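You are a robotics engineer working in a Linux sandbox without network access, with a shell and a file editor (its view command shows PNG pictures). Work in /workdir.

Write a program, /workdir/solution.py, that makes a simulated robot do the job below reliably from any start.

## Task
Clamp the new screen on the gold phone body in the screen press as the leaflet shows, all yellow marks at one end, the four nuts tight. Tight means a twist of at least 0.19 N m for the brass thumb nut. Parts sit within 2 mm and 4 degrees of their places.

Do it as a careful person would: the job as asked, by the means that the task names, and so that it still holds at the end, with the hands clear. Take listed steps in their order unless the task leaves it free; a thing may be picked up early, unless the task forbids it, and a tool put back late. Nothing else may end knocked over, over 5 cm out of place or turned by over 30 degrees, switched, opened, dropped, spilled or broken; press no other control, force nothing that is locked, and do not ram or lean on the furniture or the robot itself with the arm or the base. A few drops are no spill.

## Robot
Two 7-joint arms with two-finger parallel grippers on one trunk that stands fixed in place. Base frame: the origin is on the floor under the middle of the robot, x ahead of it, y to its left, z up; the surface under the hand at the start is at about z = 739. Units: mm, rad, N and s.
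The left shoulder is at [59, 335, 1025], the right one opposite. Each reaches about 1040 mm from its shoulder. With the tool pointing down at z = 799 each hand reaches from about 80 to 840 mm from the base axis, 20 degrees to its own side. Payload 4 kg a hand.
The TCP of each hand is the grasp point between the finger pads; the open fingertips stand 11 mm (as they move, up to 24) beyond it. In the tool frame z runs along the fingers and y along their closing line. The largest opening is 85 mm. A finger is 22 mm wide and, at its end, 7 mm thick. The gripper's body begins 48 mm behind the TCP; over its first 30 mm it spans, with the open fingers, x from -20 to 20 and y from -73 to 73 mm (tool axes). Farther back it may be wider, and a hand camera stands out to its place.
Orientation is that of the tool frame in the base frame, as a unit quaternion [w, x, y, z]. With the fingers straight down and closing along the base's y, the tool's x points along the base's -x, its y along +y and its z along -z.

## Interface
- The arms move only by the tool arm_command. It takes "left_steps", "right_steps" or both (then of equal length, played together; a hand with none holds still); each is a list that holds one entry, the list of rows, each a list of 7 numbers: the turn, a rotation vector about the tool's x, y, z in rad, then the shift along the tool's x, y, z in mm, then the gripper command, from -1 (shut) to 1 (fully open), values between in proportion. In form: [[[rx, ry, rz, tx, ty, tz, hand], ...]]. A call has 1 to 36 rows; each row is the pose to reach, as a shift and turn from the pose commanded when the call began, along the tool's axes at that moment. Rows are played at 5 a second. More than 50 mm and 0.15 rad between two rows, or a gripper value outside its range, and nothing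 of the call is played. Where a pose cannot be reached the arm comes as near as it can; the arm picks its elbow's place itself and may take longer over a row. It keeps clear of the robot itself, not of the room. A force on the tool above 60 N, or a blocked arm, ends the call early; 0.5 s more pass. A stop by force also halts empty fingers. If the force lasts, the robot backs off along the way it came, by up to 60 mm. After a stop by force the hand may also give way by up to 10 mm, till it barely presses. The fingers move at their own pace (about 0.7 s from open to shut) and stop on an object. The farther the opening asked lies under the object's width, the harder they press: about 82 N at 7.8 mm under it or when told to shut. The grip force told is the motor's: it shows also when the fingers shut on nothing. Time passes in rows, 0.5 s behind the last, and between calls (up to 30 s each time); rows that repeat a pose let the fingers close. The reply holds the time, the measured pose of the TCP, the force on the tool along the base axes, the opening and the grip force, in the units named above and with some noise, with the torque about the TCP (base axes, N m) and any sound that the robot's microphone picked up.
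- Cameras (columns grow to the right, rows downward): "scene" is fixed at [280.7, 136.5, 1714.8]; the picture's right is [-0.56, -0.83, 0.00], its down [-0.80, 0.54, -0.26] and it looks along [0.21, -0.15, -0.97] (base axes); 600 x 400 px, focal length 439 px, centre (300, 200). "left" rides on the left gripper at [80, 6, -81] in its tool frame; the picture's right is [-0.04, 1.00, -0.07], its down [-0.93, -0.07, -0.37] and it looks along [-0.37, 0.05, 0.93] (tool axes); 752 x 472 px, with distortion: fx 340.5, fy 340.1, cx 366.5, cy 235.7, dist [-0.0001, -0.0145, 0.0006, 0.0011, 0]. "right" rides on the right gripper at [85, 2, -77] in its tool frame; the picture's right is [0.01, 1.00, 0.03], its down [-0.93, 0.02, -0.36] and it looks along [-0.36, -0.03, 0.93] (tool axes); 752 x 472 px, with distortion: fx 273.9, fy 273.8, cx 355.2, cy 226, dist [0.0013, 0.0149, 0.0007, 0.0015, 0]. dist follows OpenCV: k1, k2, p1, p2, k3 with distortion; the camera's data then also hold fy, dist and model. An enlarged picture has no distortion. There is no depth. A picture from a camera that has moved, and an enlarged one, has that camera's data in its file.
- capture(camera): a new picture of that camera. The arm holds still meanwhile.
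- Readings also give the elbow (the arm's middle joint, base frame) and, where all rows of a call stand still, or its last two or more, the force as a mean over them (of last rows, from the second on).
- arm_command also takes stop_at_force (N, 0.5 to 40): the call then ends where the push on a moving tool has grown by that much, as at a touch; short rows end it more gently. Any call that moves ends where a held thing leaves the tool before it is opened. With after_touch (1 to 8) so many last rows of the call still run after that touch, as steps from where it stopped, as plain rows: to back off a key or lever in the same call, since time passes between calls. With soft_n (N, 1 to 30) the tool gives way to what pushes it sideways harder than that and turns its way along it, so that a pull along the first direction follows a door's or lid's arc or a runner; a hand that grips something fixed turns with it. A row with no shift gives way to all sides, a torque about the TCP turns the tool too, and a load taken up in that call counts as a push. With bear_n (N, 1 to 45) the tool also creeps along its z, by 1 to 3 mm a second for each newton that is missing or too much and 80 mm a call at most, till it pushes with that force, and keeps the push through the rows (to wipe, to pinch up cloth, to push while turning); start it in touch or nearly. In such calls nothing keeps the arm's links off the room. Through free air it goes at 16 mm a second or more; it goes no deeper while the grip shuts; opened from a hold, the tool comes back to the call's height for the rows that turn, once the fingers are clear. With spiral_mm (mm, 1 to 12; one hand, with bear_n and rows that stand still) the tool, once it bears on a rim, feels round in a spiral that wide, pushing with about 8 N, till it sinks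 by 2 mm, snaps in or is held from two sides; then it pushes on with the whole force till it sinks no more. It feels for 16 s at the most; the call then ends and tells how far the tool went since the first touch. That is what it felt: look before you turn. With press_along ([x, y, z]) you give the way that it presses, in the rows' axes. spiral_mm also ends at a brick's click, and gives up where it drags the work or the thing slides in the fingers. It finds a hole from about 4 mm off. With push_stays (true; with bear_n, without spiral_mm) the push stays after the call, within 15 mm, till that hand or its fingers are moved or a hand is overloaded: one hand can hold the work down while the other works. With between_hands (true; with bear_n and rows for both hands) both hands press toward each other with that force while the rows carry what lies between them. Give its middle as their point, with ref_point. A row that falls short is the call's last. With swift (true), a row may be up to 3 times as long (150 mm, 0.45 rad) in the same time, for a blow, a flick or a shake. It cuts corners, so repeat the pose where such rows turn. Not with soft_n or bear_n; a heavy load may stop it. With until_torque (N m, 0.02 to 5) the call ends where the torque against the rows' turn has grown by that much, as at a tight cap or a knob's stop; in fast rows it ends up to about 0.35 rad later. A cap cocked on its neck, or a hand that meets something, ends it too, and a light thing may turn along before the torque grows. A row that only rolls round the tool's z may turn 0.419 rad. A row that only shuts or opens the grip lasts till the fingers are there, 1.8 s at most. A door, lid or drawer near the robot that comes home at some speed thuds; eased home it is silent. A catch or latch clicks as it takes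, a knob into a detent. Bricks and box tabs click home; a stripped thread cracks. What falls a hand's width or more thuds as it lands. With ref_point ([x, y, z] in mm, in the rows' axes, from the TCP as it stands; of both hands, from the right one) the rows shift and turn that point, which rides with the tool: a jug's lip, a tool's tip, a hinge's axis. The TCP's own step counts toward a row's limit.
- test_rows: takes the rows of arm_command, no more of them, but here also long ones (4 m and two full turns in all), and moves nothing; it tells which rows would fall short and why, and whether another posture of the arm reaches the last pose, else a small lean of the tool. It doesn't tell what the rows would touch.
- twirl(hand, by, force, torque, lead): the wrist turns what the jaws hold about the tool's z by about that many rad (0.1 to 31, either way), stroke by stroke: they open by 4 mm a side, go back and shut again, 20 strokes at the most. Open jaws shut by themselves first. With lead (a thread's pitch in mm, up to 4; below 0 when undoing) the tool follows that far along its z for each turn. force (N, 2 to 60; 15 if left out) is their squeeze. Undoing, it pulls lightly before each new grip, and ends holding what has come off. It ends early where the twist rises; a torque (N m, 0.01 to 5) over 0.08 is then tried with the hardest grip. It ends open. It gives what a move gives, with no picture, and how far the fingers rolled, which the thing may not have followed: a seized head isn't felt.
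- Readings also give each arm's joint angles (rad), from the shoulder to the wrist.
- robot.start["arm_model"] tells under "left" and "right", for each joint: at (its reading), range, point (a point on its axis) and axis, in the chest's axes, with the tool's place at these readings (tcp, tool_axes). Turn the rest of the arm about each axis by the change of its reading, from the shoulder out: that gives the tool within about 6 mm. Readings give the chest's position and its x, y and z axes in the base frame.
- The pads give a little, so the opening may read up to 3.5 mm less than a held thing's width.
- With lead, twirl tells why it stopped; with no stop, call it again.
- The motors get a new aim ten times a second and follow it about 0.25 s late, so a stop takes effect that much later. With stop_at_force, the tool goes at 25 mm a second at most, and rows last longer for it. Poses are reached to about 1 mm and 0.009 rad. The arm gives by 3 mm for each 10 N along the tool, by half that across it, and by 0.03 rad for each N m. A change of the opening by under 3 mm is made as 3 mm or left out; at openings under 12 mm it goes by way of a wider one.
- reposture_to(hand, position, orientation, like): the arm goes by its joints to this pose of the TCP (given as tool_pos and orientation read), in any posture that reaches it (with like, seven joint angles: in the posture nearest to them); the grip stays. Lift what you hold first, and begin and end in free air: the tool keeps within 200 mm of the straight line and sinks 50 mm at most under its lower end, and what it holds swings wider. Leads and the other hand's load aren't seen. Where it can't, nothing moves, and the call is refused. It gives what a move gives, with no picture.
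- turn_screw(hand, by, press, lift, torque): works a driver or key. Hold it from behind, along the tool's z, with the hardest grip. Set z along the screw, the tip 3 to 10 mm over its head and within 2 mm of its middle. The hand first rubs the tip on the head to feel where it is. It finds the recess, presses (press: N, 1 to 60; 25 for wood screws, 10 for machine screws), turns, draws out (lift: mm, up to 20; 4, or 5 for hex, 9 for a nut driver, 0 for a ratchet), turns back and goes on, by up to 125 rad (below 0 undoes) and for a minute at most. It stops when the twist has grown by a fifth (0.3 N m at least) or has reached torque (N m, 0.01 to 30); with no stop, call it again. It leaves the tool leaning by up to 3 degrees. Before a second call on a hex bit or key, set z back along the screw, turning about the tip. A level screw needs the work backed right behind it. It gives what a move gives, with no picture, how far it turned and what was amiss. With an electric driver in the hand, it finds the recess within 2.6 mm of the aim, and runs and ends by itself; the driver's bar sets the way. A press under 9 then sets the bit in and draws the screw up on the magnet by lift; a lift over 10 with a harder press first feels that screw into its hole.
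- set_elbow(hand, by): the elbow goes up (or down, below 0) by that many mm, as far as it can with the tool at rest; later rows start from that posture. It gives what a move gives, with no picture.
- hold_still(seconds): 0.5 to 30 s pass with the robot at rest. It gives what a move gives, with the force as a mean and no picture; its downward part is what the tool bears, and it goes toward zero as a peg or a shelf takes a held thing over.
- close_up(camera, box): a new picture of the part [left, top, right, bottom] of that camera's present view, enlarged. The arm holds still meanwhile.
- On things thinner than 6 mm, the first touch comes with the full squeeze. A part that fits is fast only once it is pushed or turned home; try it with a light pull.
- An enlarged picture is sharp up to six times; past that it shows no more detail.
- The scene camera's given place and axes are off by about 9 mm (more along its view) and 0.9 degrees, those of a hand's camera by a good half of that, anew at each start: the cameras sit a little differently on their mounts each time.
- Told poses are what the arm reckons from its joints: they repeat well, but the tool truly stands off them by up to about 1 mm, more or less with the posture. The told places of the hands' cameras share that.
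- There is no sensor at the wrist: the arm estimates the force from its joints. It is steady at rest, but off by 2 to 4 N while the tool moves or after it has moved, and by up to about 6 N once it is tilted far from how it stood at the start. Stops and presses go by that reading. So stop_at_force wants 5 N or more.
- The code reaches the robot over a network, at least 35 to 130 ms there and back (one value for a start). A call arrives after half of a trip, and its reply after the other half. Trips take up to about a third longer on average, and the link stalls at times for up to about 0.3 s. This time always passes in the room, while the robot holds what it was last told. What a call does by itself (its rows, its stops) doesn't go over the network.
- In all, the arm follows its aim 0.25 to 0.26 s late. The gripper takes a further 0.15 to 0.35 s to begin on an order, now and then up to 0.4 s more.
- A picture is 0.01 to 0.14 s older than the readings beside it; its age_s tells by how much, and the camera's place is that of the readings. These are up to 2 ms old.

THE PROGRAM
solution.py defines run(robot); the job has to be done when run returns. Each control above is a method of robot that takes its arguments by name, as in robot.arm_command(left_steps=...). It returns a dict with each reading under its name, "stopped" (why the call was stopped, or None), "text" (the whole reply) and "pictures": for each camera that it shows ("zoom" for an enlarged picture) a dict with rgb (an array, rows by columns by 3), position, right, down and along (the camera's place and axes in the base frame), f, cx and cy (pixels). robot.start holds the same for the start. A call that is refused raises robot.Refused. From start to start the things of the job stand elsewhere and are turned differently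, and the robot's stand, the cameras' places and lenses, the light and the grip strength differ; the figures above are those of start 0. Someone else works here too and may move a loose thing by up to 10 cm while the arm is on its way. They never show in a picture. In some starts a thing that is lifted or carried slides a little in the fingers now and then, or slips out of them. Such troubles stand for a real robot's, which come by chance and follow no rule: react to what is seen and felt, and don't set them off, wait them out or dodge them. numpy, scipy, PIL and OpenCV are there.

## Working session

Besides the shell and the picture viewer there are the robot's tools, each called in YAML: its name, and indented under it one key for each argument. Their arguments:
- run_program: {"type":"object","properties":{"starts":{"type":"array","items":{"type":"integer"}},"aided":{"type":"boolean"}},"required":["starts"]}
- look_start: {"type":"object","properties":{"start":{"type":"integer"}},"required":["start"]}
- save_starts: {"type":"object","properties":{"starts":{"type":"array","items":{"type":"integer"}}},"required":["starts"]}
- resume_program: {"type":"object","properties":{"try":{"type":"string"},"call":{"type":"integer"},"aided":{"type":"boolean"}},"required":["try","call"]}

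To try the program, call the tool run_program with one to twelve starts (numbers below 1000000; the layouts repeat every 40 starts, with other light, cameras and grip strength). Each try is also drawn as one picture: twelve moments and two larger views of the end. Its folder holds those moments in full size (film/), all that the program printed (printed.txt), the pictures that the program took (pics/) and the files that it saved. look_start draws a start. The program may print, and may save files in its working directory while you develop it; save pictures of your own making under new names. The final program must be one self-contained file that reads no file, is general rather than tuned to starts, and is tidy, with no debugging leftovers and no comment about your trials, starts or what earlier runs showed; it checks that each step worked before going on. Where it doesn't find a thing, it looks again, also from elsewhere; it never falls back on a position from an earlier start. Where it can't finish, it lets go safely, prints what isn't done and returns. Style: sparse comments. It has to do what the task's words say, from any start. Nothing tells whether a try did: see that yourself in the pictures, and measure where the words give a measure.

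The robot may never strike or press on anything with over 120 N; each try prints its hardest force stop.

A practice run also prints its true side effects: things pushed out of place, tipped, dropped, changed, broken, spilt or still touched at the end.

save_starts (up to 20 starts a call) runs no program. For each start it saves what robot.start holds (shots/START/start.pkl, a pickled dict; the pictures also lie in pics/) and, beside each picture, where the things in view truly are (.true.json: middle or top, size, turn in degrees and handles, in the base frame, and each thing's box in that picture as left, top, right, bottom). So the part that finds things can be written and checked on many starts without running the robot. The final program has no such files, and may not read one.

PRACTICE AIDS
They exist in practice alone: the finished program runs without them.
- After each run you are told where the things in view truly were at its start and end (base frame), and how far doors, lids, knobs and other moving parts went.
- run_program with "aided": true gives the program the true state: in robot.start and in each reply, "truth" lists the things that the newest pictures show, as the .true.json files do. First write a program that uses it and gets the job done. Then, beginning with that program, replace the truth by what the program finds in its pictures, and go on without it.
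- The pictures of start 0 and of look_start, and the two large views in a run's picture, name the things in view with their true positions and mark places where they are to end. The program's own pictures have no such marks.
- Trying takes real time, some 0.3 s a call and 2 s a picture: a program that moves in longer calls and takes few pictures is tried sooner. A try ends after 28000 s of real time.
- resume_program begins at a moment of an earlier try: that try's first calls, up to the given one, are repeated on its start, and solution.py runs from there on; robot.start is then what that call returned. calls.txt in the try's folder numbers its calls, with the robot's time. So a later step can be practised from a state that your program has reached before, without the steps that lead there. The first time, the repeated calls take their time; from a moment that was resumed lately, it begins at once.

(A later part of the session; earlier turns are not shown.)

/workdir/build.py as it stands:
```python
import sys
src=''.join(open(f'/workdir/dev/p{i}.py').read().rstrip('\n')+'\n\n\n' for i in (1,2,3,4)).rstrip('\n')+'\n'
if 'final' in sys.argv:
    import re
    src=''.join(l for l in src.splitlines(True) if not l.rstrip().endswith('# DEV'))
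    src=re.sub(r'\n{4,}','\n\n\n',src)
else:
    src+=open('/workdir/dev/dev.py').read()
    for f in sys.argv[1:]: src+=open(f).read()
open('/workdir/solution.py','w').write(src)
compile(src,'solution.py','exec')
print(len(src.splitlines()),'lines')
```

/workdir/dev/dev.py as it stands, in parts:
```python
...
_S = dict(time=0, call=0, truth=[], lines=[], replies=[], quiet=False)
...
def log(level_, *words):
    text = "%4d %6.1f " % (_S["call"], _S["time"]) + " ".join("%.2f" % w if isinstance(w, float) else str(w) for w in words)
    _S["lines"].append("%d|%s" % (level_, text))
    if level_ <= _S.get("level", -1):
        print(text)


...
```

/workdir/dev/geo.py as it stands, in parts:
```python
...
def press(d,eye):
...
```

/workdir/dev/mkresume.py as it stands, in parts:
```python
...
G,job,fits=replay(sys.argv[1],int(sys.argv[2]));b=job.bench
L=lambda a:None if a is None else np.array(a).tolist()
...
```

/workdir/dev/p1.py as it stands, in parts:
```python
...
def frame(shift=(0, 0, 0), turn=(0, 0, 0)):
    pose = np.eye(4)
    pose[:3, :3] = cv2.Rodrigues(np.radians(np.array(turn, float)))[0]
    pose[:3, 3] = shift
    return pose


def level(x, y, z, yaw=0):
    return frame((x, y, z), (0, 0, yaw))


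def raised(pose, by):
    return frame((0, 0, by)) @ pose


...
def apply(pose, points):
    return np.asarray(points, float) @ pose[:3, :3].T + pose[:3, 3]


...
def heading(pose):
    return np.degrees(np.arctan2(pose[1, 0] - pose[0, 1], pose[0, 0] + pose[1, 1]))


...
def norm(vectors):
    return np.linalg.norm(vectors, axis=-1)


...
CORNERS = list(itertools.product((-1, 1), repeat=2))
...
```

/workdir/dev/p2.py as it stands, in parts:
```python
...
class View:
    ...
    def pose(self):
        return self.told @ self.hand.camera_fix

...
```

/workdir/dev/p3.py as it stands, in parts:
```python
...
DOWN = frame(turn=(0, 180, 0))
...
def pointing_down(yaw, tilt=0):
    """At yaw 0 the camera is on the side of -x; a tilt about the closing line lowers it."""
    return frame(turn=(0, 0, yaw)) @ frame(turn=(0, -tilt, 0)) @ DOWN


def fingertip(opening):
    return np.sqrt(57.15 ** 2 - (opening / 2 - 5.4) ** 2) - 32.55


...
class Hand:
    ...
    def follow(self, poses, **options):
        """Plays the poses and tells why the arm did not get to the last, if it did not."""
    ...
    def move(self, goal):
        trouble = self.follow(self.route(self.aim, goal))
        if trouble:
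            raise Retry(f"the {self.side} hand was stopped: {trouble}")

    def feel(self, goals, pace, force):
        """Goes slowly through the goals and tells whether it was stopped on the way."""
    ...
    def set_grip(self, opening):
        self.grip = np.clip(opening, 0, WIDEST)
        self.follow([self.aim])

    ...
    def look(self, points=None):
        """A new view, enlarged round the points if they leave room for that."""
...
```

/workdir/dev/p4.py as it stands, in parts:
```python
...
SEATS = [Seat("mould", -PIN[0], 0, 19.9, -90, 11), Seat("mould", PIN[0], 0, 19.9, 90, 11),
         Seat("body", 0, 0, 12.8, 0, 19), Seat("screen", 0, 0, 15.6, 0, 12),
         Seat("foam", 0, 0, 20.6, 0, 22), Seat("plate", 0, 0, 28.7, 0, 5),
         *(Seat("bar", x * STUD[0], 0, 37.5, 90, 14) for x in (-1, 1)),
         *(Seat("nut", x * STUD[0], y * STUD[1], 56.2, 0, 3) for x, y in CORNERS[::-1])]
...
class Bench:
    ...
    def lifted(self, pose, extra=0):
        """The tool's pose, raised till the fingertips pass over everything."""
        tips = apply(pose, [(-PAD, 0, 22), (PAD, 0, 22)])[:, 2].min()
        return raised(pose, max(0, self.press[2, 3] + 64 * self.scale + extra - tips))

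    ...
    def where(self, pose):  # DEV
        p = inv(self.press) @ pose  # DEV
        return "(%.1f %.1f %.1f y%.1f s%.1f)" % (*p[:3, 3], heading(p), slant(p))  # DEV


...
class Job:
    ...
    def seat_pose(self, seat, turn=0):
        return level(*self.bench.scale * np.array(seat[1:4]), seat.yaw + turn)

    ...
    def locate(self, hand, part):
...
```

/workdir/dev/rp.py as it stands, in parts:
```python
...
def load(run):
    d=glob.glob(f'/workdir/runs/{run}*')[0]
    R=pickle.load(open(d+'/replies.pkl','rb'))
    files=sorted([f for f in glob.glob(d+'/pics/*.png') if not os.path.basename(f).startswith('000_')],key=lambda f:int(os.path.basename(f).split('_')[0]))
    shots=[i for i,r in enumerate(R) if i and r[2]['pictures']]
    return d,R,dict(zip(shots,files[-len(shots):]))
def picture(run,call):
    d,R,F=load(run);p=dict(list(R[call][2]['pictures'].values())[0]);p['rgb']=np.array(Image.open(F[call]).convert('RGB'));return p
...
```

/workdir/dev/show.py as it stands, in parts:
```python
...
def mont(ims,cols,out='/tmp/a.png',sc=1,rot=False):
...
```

resume_program:
  try: "008_start0"
  call: 92
  aided: true

```text
start 0: the program ran to its end; ended at 282 s after 105 calls; force stops 0; side effects: none; picture: runs/011_start0/film.png
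truly, at the start (base frame, mm): green mould end middle [657.0, 89.0, 757.0], turned -174.0 degrees; blue clamp bar middle [526.0, 299.0, 756.0], turned 90.0 degrees; green mould end middle [667.0, -14.0, 757.0], turned -174.0 degrees; blue clamp bar middle [603.0, -239.0, 756.0], turned 105.0 degrees; gold phone body middle [653.0, -132.0, 756.0], turned -120.0 degrees; new white screen middle [600.0, 203.0, 754.0], turned 83.0 degrees; orange foam pad middle [555.0, -148.0, 753.0], turned -84.0 degrees; black pressure plate middle [516.0, 207.0, 756.0], turned 75.0 degrees; brass thumb nut middle [508.0, 356.0, 752.0], turned -85.0 degrees; brass thumb nut middle [575.0, 360.0, 752.0], turned 127.0 degrees; brass thumb nut middle [567.0, -289.0, 752.0], turned -174.0 degrees; brass thumb nut middle [642.0, -266.0, 752.0], turned -161.0 degrees; blue contact plate middle [582.0, -427.0, 756.0], turned -84.0 degrees; screen press middle [560.0, 27.0, 773.0], turned -84.0 degrees; green radio board middle [662.0, -419.0, 756.0], turned -84.0 degrees; grey job board middle [589.0, 30.0, 746.0], turned -84.0 degrees
truly, at the end (base frame, mm): green mould end middle [554.0, 88.0, 770.0], turned 96.0 degrees; blue clamp bar middle [526.0, 299.0, 756.0], turned 90.0 degrees; green mould end middle [566.0, -33.0, 770.0], turned -84.0 degrees; blue clamp bar middle [603.0, -239.0, 756.0], turned 105.0 degrees; gold phone body middle [560.0, 27.0, 768.0], turned -84.0 degrees; new white screen middle [560.0, 27.0, 773.0], turned -84.0 degrees; orange foam pad middle [555.0, -149.0, 753.0], turned -83.0 degrees; black pressure plate middle [516.0, 207.0, 756.0], turned 75.0 degrees; brass thumb nut middle [508.0, 356.0, 752.0], turned -85.0 degrees; brass thumb nut middle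 [575.0, 360.0, 752.0], turned 127.0 degrees; brass thumb nut middle [567.0, -289.0, 752.0], turned -174.0 degrees; brass thumb nut middle [642.0, -266.0, 752.0], turned -161.0 degrees; screen press middle [560.0, 27.0, 773.0], turned -84.0 degrees; grey job board middle [589.0, 30.0, 746.0], turned -84.0 degrees; leaflet middle [821.0, 41.0, 872.0], turned -82.0 degrees
   9  169.5 38 38.0 [ 0.4 -2.   2.2] 0.20 [([555.0, -149.0, 754.0], [743.0, 764.0], 0, -83.0)]
  13  173.1 up 845.04 [([555.0, -149.0, 753.0], [748.0, 758.0], 1, -83.0)]
  15  177.5 down [([555.0, -149.0, 753.0], [748.0, 758.0], 1, -83.0)]
  20  182.4 placed (1.4 0.1 17.4 y0.5 s0.8) [([555.0, -149.0, 753.0], [748.0, 758.0], 1, -83.0)]
  26  189.7 38 38.0 [ 0.3 -0.2  1.2] 0.00 [([555.0, -149.0, 753.0], [748.0, 758.0], 1, -83.0)]
  30  192.8 up 845.24 [([555.0, -149.0, 753.0], [748.0, 758.0], 1, -83.0)]
  32  197.1 down [([555.0, -149.0, 753.0], [748.0, 758.0], 1, -83.0)]
  37  201.8 placed (1.5 0.4 17.1 y0.4 s0.8) [([555.0, -149.0, 753.0], [748.0, 758.0], 1, -83.0)]
  43  209.4 30 30.4 [0.5 0.6 1. ] 0.30 [([555.0, -149.0, 753.0], [748.0, 758.0], 1, -83.0)]
  47  212.4 up 845.11 [([555.0, -149.0, 753.0], [748.0, 758.0], 1, -83.0)]
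  49  216.8 down [([555.0, -149.0, 753.0], [748.0, 758.0], 1, -83.0)]
  54  221.8 placed (1.4 0.3 17.3 y0.5 s0.8) [([555.0, -149.0, 753.0], [748.0, 758.0], 1, -83.0)]
  60  229.8 20 20.1 [ 2.2 -0.1  1.2] 0.10 [([555.0, -149.0, 753.0], [748.0, 758.0], 1, -83.0)]
  64  232.9 up 844.39 [([555.0, -149.0, 753.0], [748.0, 758.0], 1, -83.0)]
  66  237.3 down [([555.0, -149.0, 753.0], [748.0, 758.0], 1, -83.0)]
  71  242.3 placed (1.5 0.2 17.5 y0.4 s1.4) [([555.0, -149.0, 753.0], [748.0, 758.0], 1, -83.0)]
  77  249.7 44 44.1 [-0.1  1.1  0.2] 0.00 [([555.0, -149.0, 753.0], [748.0, 758.0], 1, -83.0)]
  81  252.7 up 846.96 [([555.0, -149.0, 753.0], [748.0, 758.0], 1, -83.0)]
  83  257.1 down [([555.0, -149.0, 753.0], [748.0, 758.0], 1, -83.0)]
  88  261.9 placed (1.4 0.1 17.3 y0.5 s1.4) [([555.0, -149.0, 753.0], [748.0, 758.0], 1, -83.0)]
  94  269.3 34 34.6 [-0.3  0.6  0.9] 0.00 [([555.0, -149.0, 753.0], [748.0, 758.0], 1, -83.0)]
  98  272.3 up 845.19 [([555.0, -149.0, 753.0], [748.0, 758.0], 1, -83.0)]
 100  276.7 down [([555.0, -149.0, 753.0], [748.0, 758.0], 1, -83.0)]
 105  281.7 placed (1.7 0.5 17.4 y0.5 s1.2) [([555.0, -149.0, 753.0], [748.0, 758.0], 1, -83.0)]
 105  281.7 end: real 134 cpu 1 retries 0
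```

```bash
cd /workdir && cat > /tmp/a.py <<'EOF'
import sys;sys.path.insert(0,'/workdir/dev')
from rp import *;from show import mont
ims=[np.clip((picture(r,c)['rgb'][170:440,240:490]/255.)**.6*270,0,255).astype(np.uint8) for r,c in(('011',9),('009',7),('009',18),('009',29),('009',31))]
ims.append(np.clip((picture('009',32)['rgb'][190:460,450:700]/255.)**.6*270,0,255).astype(np.uint8))
mont(ims,3,'/tmp/m.png',sc=2)
d,R,F=load('011')
for i in range(4,12): print(i,R[i][0],R[i][2].get('right_opening'),R[i][2].get('right_tool_pos'),[(t['centre'],t['foot_top_z'],t['size']) for t in R[i][2].get('truth',[]) if 'foam' in t['name']])
EOF
python /tmp/a.py
```

```text
4 arm_command 68.0 [554.6, -149.1, 843.0] [([555.0, -148.0, 753.0], [748.0, 758.0], [123.0, 57.0, 5.0])]
5 arm_command 68.0 [554.9, -149.2, 769.0] [([555.0, -148.0, 753.0], [748.0, 758.0], [123.0, 57.0, 5.0])]
6 arm_command 58.1 [554.9, -149.2, 769.1] [([555.0, -148.0, 753.0], [748.0, 758.0], [123.0, 57.0, 5.0])]
7 arm_command 47.9 [554.9, -149.2, 769.1] [([555.0, -149.0, 754.0], [743.0, 764.0], [123.0, 57.0, 5.0])]
8 arm_command 38.0 [554.9, -149.2, 769.2] [([555.0, -149.0, 754.0], [743.0, 764.0], [123.0, 57.0, 5.0])]
9 capture None None [([555.0, -149.0, 754.0], [743.0, 764.0], [123.0, 57.0, 5.0])]
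10 arm_command 38.0 [554.7, -149.0, 869.4] [([555.0, -149.0, 753.0], [748.0, 758.0], [123.0, 57.0, 5.0])]
11 arm_command 38.0 [560.0, 26.7, 868.0] [([555.0, -149.0, 753.0], [748.0, 758.0], [123.0, 57.0, 5.0])]
```

View /tmp/m.png

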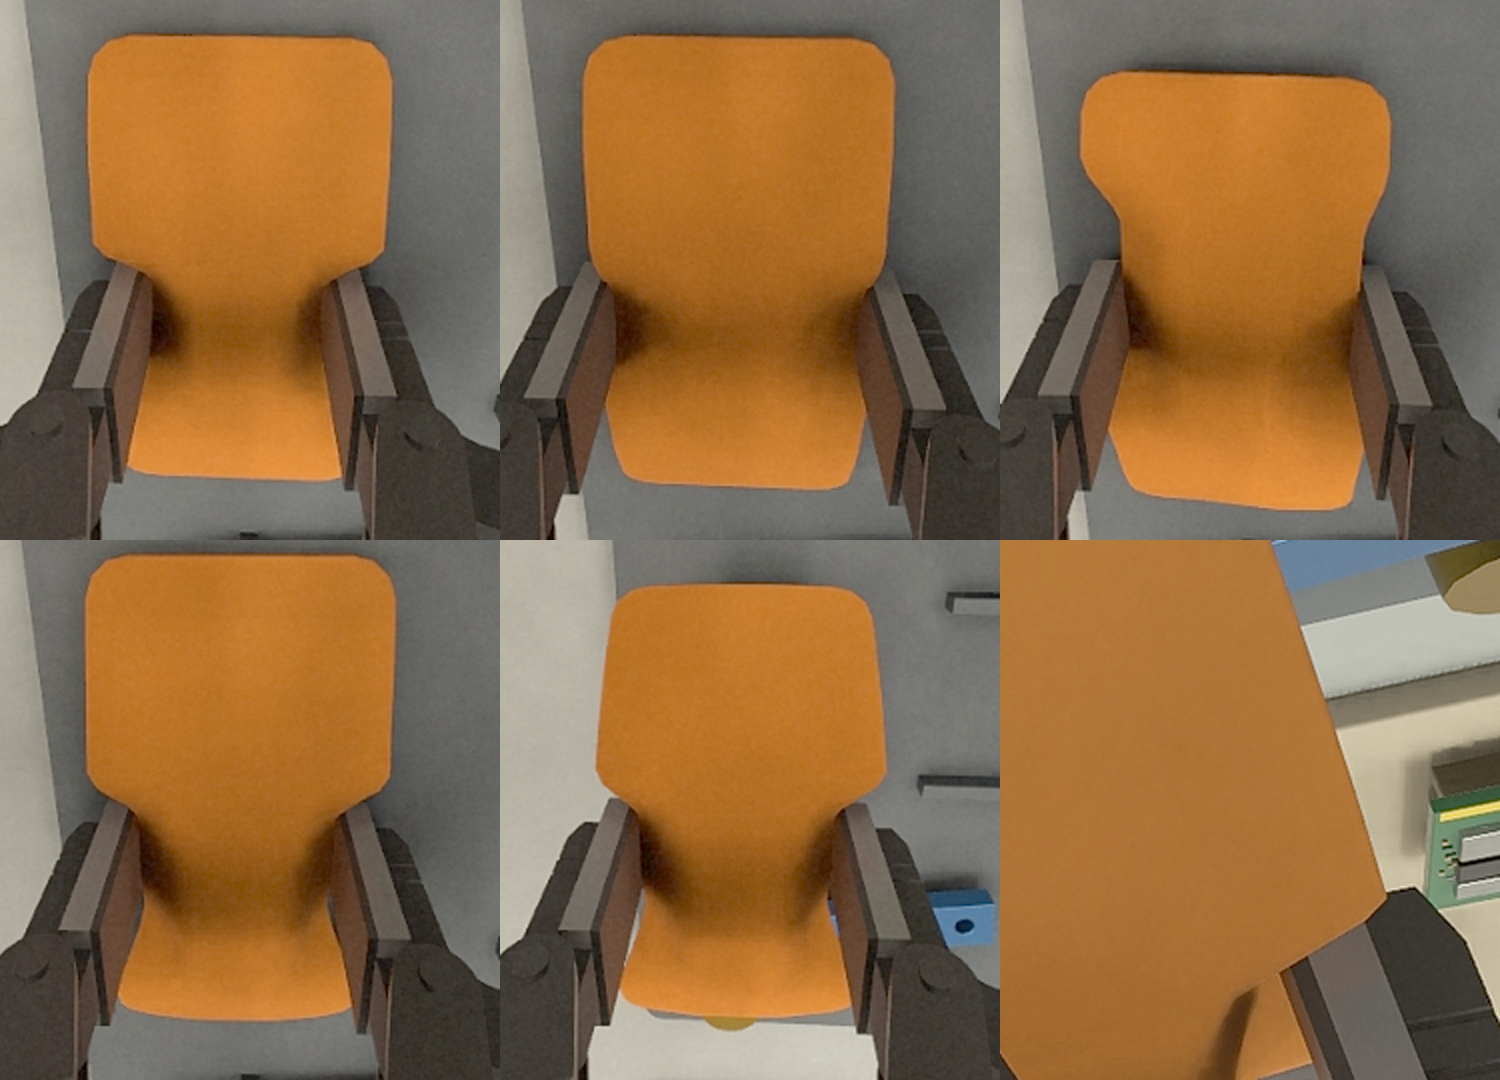

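```bash
cd /workdir && cat > /tmp/e.py <<'EOF'
def experiment(job):
    _S["level"]=0
    b=job.bench;L,R=b.hands;foam=[p for p in b.parts if p.kind=="foam"][0]
    def T(): return [(t["centre"],t["foot_top_z"],t["tilt"],t["yaw"]) for t in _S["truth"] if "foam" in t["name"]]
    yaw=heading(R.aim@DOWN)-heading(foam.pose);yaw=180*round(yaw/180)
    seat=R.press@job.seat_pose(SEATS[4])
    L.grip=85
    L.move(frame(apply(b.press,(-220,-90,110)))@pointing_down(280,35))
    for w in (22,22,44,36,22):
        R.grip=68
        R.move(b.lifted(level(*foam.pose[:3,3],heading(foam.pose)+yaw)@DOWN));job.locate(R,foam)
        c=foam.pose[:3,3]
        inpress=norm(c-seat[:3,3])<30
        floor=b.press[2,3]+(15.6 if inpress else b.board)
        goal=level(c[0],c[1],floor+fingertip(68),heading(foam.pose)+yaw)@DOWN
        if inpress:
            R.feel([raised(goal,35),raised(goal,fingertip(52)-fingertip(68))],5,9)
        else:
            R.feel([raised(goal,35),raised(goal,4)],5,9);R.feel([raised(goal,-4)],1.5,6)
            log(0,"touch",R.pose[2,3]-goal[2,3])
            R.follow([raised(R.aim,fingertip(48)-fingertip(68))])
        for g in np.linspace(58,w,3): R.set_grip(g)
        R.look();log(0,w,R.opening,R.force,_S["replies"][-2][2]["right_grasp_force"],T())
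        o=float(R.opening)
        goal=level(*seat[:2,3],b.press[2,3]+15.6+1.5+fingertip(o),heading(seat)+yaw)@DOWN
        R.move(b.lifted(R.aim,25));R.move(b.lifted(goal,25));R.look();L.look(apply(R.pose,[(80*i,50*j,z) for i,j in CORNERS for z in(0,60)]));log(0,"up",R.pose[2,3]-fingertip(o),T())
        if T()[0][0][2]<800:
            t=T()[0];foam.pose=level(*t[0][:2],t[0][2]+2.5,t[3]);continue
        R.feel([goal],4,9);R.look();log(0,"down",T())
        for g in np.linspace(o,64,4)[1:]: R.set_grip(g)
        R.move(b.lifted(goal));foam.pose=seat
        try: job.locate(R,foam)
        except Retry: pass
        log(0,"placed",b.where(foam.pose),T())
EOF
python dev/mkresume.py 008 92 /tmp/e.py
```

```text
1220 lines
```

resume_program:
  try: "008_start0"
  call: 92
  aided: true

```text
start 0: the program ran to its end; ended at 263 s after 81 calls; force stops 0; side effects: none; picture: runs/012_start0/film.png
truly, at the start (base frame, mm): green mould end middle [657.0, 89.0, 757.0], turned -174.0 degrees; blue clamp bar middle [526.0, 299.0, 756.0], turned 90.0 degrees; green mould end middle [667.0, -14.0, 757.0], turned -174.0 degrees; blue clamp bar middle [603.0, -239.0, 756.0], turned 105.0 degrees; gold phone body middle [653.0, -132.0, 756.0], turned -120.0 degrees; new white screen middle [600.0, 203.0, 754.0], turned 83.0 degrees; orange foam pad middle [555.0, -148.0, 753.0], turned -84.0 degrees; black pressure plate middle [516.0, 207.0, 756.0], turned 75.0 degrees; brass thumb nut middle [508.0, 356.0, 752.0], turned -85.0 degrees; brass thumb nut middle [575.0, 360.0, 752.0], turned 127.0 degrees; brass thumb nut middle [567.0, -289.0, 752.0], turned -174.0 degrees; brass thumb nut middle [642.0, -266.0, 752.0], turned -161.0 degrees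; blue contact plate middle [582.0, -427.0, 756.0], turned -84.0 degrees; screen press middle [560.0, 27.0, 773.0], turned -84.0 degrees; green radio board middle [662.0, -419.0, 756.0], turned -84.0 degrees; grey job board middle [589.0, 30.0, 746.0], turned -84.0 degrees
truly, at the end (base frame, mm): green mould end middle [555.0, 88.0, 770.0], turned 97.0 degrees; blue clamp bar middle [526.0, 299.0, 756.0], turned 90.0 degrees; green mould end middle [567.0, -34.0, 770.0], turned -84.0 degrees; gold phone body middle [561.0, 27.0, 768.0], turned -84.0 degrees; new white screen middle [562.0, 27.0, 773.0], turned -84.0 degrees; orange foam pad middle [560.0, 26.0, 777.0], turned -83.0 degrees; black pressure plate middle [516.0, 207.0, 756.0], turned 75.0 degrees; brass thumb nut middle [508.0, 356.0, 752.0], turned -85.0 degrees; brass thumb nut middle [575.0, 360.0, 752.0], turned 127.0 degrees; brass thumb nut middle [567.0, -289.0, 752.0], turned -174.0 degrees; brass thumb nut middle [642.0, -266.0, 752.0], turned -161.0 degrees; screen press middle [560.0, 27.0, 773.0], turned -84.0 degrees; grey job board middle [589.0, 30.0, 746.0], turned -84.0 degrees; leaflet middle [821.0, 41.0, 872.0], turned -82.0 degrees
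   7  164.4 touch -0.82
  12  173.6 22 22.4 [-2.4 -1.7  9.4] 0.40 [([556.0, -148.0, 754.0], [743.0, 766.0], 1, -83.0)]
  16  177.2 up 843.90 [([561.0, 27.0, 848.0], [832.0, 864.0], 2, -83.0)]
  18  181.7 down [([560.0, 27.0, 784.0], [773.0, 795.0], 0, -83.0)]
  23  186.7 placed (0.1 -0.0 20.6 y0.7 s1.7) [([560.0, 27.0, 777.0], [774.0, 780.0], 0, -83.0)]
  30  199.1 22 20.9 [-1.7  0.6  5.3] 6.00 [([560.0, 27.0, 786.0], [773.0, 799.0], 8, -83.0)]
  34  202.1 up 843.12 [([562.0, 27.0, 851.0], [834.0, 869.0], 8, -83.0)]
  36  206.4 down [([562.0, 27.0, 786.0], [773.0, 799.0], 8, -83.0)]
  41  211.4 placed (0.5 1.1 20.1 y0.9 s0.4) [([561.0, 27.0, 777.0], [774.0, 780.0], 0, -84.0)]
  48  223.9 44 42.9 [-0.1  0.9  1.6] 0.30 [([561.0, 27.0, 783.0], [773.0, 793.0], 2, -83.0)]
  52  227.0 up 846.20 [([561.0, 26.0, 777.0], [774.0, 780.0], 0, -83.0)]
  59  239.4 36 36.1 [-0.7  0.9  3. ] 0.50 [([560.0, 27.0, 784.0], [773.0, 795.0], 2, -83.0)]
  63  242.4 up 844.62 [([559.0, 26.0, 777.0], [774.0, 780.0], 0, -84.0)]
  70  250.9 22 22.0 [-1.3  0.7  3.2] 2.20 [([560.0, 27.0, 785.0], [773.0, 796.0], 4, -83.0)]
  74  253.9 up 842.78 [([561.0, 28.0, 850.0], [834.0, 866.0], 4, -83.0)]
  76  258.3 down [([561.0, 26.0, 785.0], [772.0, 798.0], 4, -83.0)]
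  81  263.3 placed (0.3 0.1 20.8 y1.2 s2.0) [([560.0, 26.0, 777.0], [774.0, 780.0], 0, -83.0)]
  81  263.3 end: real 304 cpu 1 retries 0
```

```bash
cd /workdir && ls && ls dev runs && cat build.py && wc -l dev/p*.py && cat dev/p1.py
```

```text
build.py
dev
mont.py
pics
runs
shots
solution.py
start0
summ.py
summ2.py
dev:
base0.py
cal0.pkl
corr.pkl
dev.py
g1.py
g2.py
g3.py
g4.py
g5.py
geo.py
geo0.pkl
geo1.pkl
geo2.pkl
mkresume.py
p1.py
p2.py
p3.py
p4.py
rp.py
show.py
t1.py
t2.py

runs:
002_start0
003_start0
004_start0
005_start0
006_start0
007_start0
008_start0
009_start0
010_start0
011_start0
012_start0
import sys
src=''.join(open(f'/workdir/dev/p{i}.py').read().rstrip('\n')+'\n\n\n' for i in (1,2,3,4)).rstrip('\n')+'\n'
if 'final' in sys.argv:
    import re
    src=''.join(l for l in src.splitlines(True) if not l.rstrip().endswith('# DEV'))
    src=re.sub(r'\n{4,}','\n\n\n',src)
else:
    src+=open('/workdir/dev/dev.py').read()
    for f in sys.argv[1:]: src+=open(f).read()
open('/workdir/solution.py','w').write(src)
compile(src,'solution.py','exec')
print(len(src.splitlines()),'lines')
  295 dev/p1.py
  197 dev/p2.py
  165 dev/p3.py
  455 dev/p4.py
 1112 total
"""Clamps the new screen on the phone body in the screen press.

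Lengths are in mm and angles in degrees; poses are 4 x 4 matrices. The press
frame lies on the middle of its base plate, with the yellow mark at -x. A
part's frame lies on its top face, with x along its length.
"""
import functools
import itertools
from collections import Counter, namedtuple

import cv2
import numpy as np
from scipy.ndimage import gaussian_filter1d
from scipy.optimize import least_squares
from scipy.spatial.transform import Rotation


class Retry(Exception):
    """A step went wrong in a way that another attempt may mend."""


class GiveUp(Exception):
    """The job cannot be finished."""


# ---------------------------------------------------------------- geometry

def frame(shift=(0, 0, 0), turn=(0, 0, 0)):
    pose = np.eye(4)
    pose[:3, :3] = cv2.Rodrigues(np.radians(np.array(turn, float)))[0]
    pose[:3, 3] = shift
    return pose


def level(x, y, z, yaw=0):
    return frame((x, y, z), (0, 0, yaw))


def raised(pose, by):
    return frame((0, 0, by)) @ pose


def inv(pose):
    return np.linalg.inv(pose)


def apply(pose, points):
    return np.asarray(points, float) @ pose[:3, :3].T + pose[:3, 3]


def turn_of(pose):
    return Rotation.from_matrix(pose[:3, :3]).as_rotvec(degrees=True)


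def heading(pose):
    return np.degrees(np.arctan2(pose[1, 0] - pose[0, 1], pose[0, 0] + pose[1, 1]))


def slant(pose):
    return np.degrees(np.arccos(np.clip(pose[2, 2], -1, 1)))


def norm(vectors):
    return np.linalg.norm(vectors, axis=-1)


def unit(vectors):
    vectors = np.asarray(vectors, float)
    return vectors / np.maximum(norm(vectors), 1e-9)[..., None]


def prism(corners, bottom, top):
    """A convex solid as 18 half spaces, from an anticlockwise outline."""
    corners = np.array(corners, float)
    along = unit(np.roll(corners, -1, 0) - corners)
    out = np.c_[along[:, 1], -along[:, 0]]
    sides = np.c_[out, np.zeros(len(out)), -(out * corners).sum(1)]
    return np.resize(np.r_[sides, [[0, 0, 1, -top], [0, 0, -1, bottom]]], (18, 4))


def box(xs, ys, zs):
    (x0, x1), (y0, y1) = sorted(xs), sorted(ys)
    return prism([(x0, y0), (x1, y0), (x1, y1), (x0, y1)], *sorted(zs))


def ring(count, radius=1.0):
    angles = (np.arange(count) + 0.5) * 2 * np.pi / count
    return radius * np.c_[np.cos(angles), np.sin(angles)]


def cylinder(x, y, radius, bottom, top):
    return prism(ring(16, radius) + (x, y), bottom, top)


def slab(a, b, radius, height):
    corners = ring(16, radius)
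    return prism(corners + np.sign(corners) * (a - radius, b - radius), -height, 0)


def moved(solids, pose):
    return solids @ inv(pose)


NOTHING = np.zeros((0, 18, 4))


def beyond_faces(solids, points):
    return solids[..., :3] @ np.transpose(points) + solids[..., 3:]


def clearance(solids, points):
    return beyond_faces(solids, points).max(1).min()


def blocked(solids, points, eye, grow=0.0):
    """Which of the sight lines from the points to the eye cross a solid."""
    near = beyond_faces(solids, points) - grow
    change = beyond_faces(solids, [eye]) - grow - near
    change[np.abs(change) < 1e-9] = 1e-9
    crossing = -near / change
    enter = np.where(change < 0, crossing, 0).max(1, initial=0)
    leave = np.where(change > 0, crossing, 1).min(1, initial=1)
    return (enter < leave).any(0)


# ------------------------------------------------------------------ shapes

# The way that the logarithm of a colour changes across an edge, going inward.
ANY, DARK = np.zeros(3), unit((-1, -1, -1))
RED, GREEN, BLUE = unit((2, -1, -1)), unit((-1, 2, -1)), unit((-1, 0, 1))
YELLOW, ORANGE = unit((1, 1, -2)), unit((1, 0, -1))

PIN = np.array([69.5, 24, 10.8])
STUD = np.array([32, 48, 43.6])
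SHOULDER = 29.5
BASE_HEIGHT = 13
BOARD_THICKNESS = 5.7
RAIL_HEIGHT = 7.3
CORNERS = list(itertools.product((-1, 1), repeat=2))


def line(start, end, count, cue=ANY):
    """Edge samples: rows of point, direction and colour cue to the left."""
    start, end = np.array(start, float), np.array(end, float)
    share = 0.06 + 0.88 * (np.arange(count)[:, None] + 0.5) / count
    return np.c_[start + (end - start) * share, np.tile(np.r_[unit(end - start), cue], (count, 1))]


def rectangle(x0, x1, y0, y1, z, cue=ANY, cut=0, pitch=6):
    nx, ny = (max(2, round((size - 2 * cut) / pitch)) for size in (x1 - x0, y1 - y0))
    return np.r_[line((x0 + cut, y0, z), (x1 - cut, y0, z), nx, cue),
                 line((x1, y0 + cut, z), (x1, y1 - cut, z), ny + 2, cue),
                 line((x1 - cut, y1, z), (x0 + cut, y1, z), nx, cue),
                 line((x0, y1 - cut, z), (x0, y0 + cut, z), ny + 2, cue)]


def circle(x, y, z, radius, count, cue=ANY):
    out = ring(count)
    return np.c_[out * radius + (x, y), np.full(count, z), -out[:, 1], out[:, 0],
                 np.zeros(count), np.tile(cue, (count, 1))]


def rounded(a, b, radius, z):
    arcs = circle(0, 0, z, radius, 12)
    arcs[:, :2] += np.sign(arcs[:, :2]) * (a - radius, b - radius)
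    return np.r_[rectangle(-a, a, -b, b, z, cut=radius), arcs]


def grid(xs, ys):
    return np.array(list(itertools.product(xs, ys)), float)


class Shape:
    """A thing's edges, upright rods, solids and coloured patches."""

    def __init__(self, scale, height, edges, solids, rods=(), tint=ANY, patches=()):
        self.height = height * scale
        self.edges = np.concatenate(edges) * np.r_[[scale] * 3, [1] * 6]
        self.solids = np.array(solids) * (1, 1, 1, scale)
        self.rods = np.array(rods) * scale
        self.tint = tint
        self.patches = [(colour, points * scale) for colour, points in patches]

    def seen_from(self, eye):
        edges = [self.edges]
        for x, y, radius, bottom, top in self.rods:
            toward = eye[:2] - (x, y)
            cos = min(1, radius / norm(toward))
            toward = unit(toward)
            for side in (-1, 1):
                across = side * np.sqrt(1 - cos ** 2) * np.array([-toward[1], toward[0]])
                rim = (x, y) + radius * (cos * toward + across)
                edges.append(line((*rim, bottom), (*rim, top), 2 + int((top - bottom) / 6)))
        edges = np.concatenate(edges)
        edges = edges[~blocked(self.solids, edges[:, :3], eye, -0.25)]
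        if self.tint.any():
            sight = edges[:, :3] - eye
            left = unit(np.cross(edges[:, 3:6], sight))
            filled = [blocked(self.solids, eye + 2 * (sight + side * left), eye) for side in (0.7, -0.7)]
            edges[:, 6:] += np.outer(filled[0] * 1.0 - filled[1], self.tint)
        return edges


def press_shape(scale):
    edges = [rectangle(-58, 58, -25, 25, 5.35, RED), rectangle(-58, 58, -25, 25, 0, RED),
             rectangle(-90.05, -80, -24, 24, 0, YELLOW, pitch=4)]
    solids = [box((-58, 58), (-25, 25), (-1, 5.3)), box((-92, 92), (-62, 62), (-BASE_HEIGHT, 0))]
    rods = []
    for corner in CORNERS:
        x, y = STUD[:2] * corner
        edges += [circle(x, y, STUD[2], 1.95, 8), circle(x, y, SHOULDER, 5.05, 10)]
        rods += [(x, y, 5.95, 1, SHOULDER - 1), (x, y, 3, SHOULDER + 3, STUD[2] - 1.5)]
        solids += [cylinder(x, y, 5.95, 0, SHOULDER), cylinder(x, y, 3, 0, STUD[2])]
        x, y = PIN[:2] * corner
        rods.append((x, y, 2.5, 0, 6))
        solids.append(cylinder(x, y, 2.5, 0, PIN[2]))
    return Shape(scale, BASE_HEIGHT, edges, solids, rods,
                 patches=[("red", grid((-48, -24, 0, 24, 48), (-17, 0, 17))),
                          ("yellow", grid([-85], (-16, 0, 16))),
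                          ("grey", grid((-70, 70), (-35, 0, 35)))])


def mould_shape(scale):
    end, inner, back, face, tip, foot, wall, top = 37.9, 29.6, -6.9, 7, 24.1, -19.9, 2.1, 4.1
    edges = [line((-end, back, z), (end, back, z), 12) for z in (0, foot)]
    edges += [line((-inner, face, z), (inner, face, z), 10) for z in (wall, foot)]
    solids = [box((-end, end), (back, face), (foot, 0)), box((-end, end), (3.6, face), (foot, 3))]
    for side in (-1, 1):
        a, b = side * end, side * inner
        edges.append(circle(side * PIN[1], 0, 0, 2.98, 14, DARK))
        edges += [line((a, back, z), (a, 3, z), 3) for z in (0, foot)]
        for z in (wall, foot):
            edges += [line((x, face, z), (x, tip, z), 4) for x in (a, b)]
            edges.append(line((a, tip, z), (b, tip, z), 3))
        edges += [line((side * x, face + 1.4, top), (side * x, 22.7, top), 3) for x in (31, 36.45)]
        edges.append(line((side * 31, 22.7, top), (side * 36.45, 22.7, top), 2))
        edges += [line((x, y, foot), (x, y, -1), 4) for x, y in ((a, back), (a, tip), (b, tip))]
        solids += [box((a, b), (3.6, tip), (foot, wall)),
                   box((side * 31, side * 36.45), (4.5, 22.7), (0, top))]
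    green = np.r_[grid((-33, -14, 0, 14, 33), (-3, 3)), grid((-34, 34), (11, 16, 21))]
    return Shape(scale, -foot, edges, solids, tint=GREEN,
                 patches=[("green", green), ("grey", grid((-10, 0, 10), [24]))])


def body_shape(scale):
    edges = [rounded(61.9, 29, 9.1, 0), rounded(61.9, 29, 9.1, -6.05),
             rectangle(-57.9, -45.7, -20, 20, -0.1, YELLOW),
             rectangle(-30, 48, -25, 5, -0.8, DARK), rectangle(-44, 48, 8, 25, -1.1, DARK),
             rectangle(49.8, 57, -22, 22, -0.8, DARK)]
    solids = [slab(61.9, 29, 9.1, 6) @ frame((0, 0, 1.4))]
    return Shape(scale, 7.4, edges, solids,
                 patches=[("yellow", grid([-52], (-14, -7, 0, 7, 14))),
                          ("grey", grid((-20, -10, 30, 40), (-18, -2))),
                          ("light", grid([-37], (-19, -14, -9, 0)))])


def screen_shape(scale):
    edges = [rounded(61.9, 29, 9.1, 0), rounded(61.9, 29, 9.1, -2.7),
             rectangle(-48, 48.2, -25.55, 25.55, 0, DARK), rectangle(-60, -49.9, -18, 18, 0, YELLOW)]
    return Shape(scale, 2.8, edges, [slab(61.9, 29, 9.1, 2.8)],
                 patches=[("yellow", grid([-55], (-12, -6, 0, 6, 12))),
                          ("dark", grid((-40, -34, 0, 38), (-16, 0, 16))),
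                          ("light", grid([55], (-18, -10, 10, 18)))])


def foam_shape(scale):
    edges = [rounded(61.3, 28.4, 8.3, z) for z in (0, -5)]
    return Shape(scale, 5, edges, [slab(61.3, 28.4, 8.3, 5)], tint=ORANGE,
                 patches=[("orange", grid((-54, -27, 0, 27, 54), (-22, 0, 22)))])


def plate_shape(scale):
    edges = [rounded(61.2, 28.25, 8.2, z) for z in (-0.2, -7.7)]
    return Shape(scale, 8, edges, [slab(61.2, 28.25, 8.2, 7.7) @ frame((0, 0, 0.2))],
                 patches=[("black", grid((-53, -37, -18, 0, 18, 37, 53), (-19, 0, 19))),
                          ("plain", grid((-52, -44, -36, -18, 0, 18, 36, 44, 52), (-16, -6, 6, 16)))])


def bar_shape(scale):
    edges = [rectangle(-58.9, 58.9, -9.85, 9.85, z) for z in (-0.1, -7.9)]
    edges += [circle(side * STUD[1], 0, 0, 3.7, 14, DARK) for side in (-1, 1)]
    return Shape(scale, 8, edges, [box((-58.9, 58.9), (-9.85, 9.85), (-7.9, -0.1))], tint=BLUE,
                 patches=[("blue", grid((-55, -38, -19, 0, 19, 38, 55), (-6, 0, 6)))])


def nut_shape(scale):
    edges = [circle(0, 0, z, 12.8, 50) for z in (0, -10)] + [circle(0, 0, 0, 3.32, 24, DARK)]
    return Shape(scale, 14, edges, [cylinder(0, 0, 12.92, -10, 0)], [(0, 0, 12.87, -10, 0)], YELLOW,
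                 patches=[("yellow", ring(10, 8.5))])


SHAPES = dict(mould=mould_shape, body=body_shape, screen=screen_shape, foam=foam_shape,
              plate=plate_shape, bar=bar_shape, nut=nut_shape)
```

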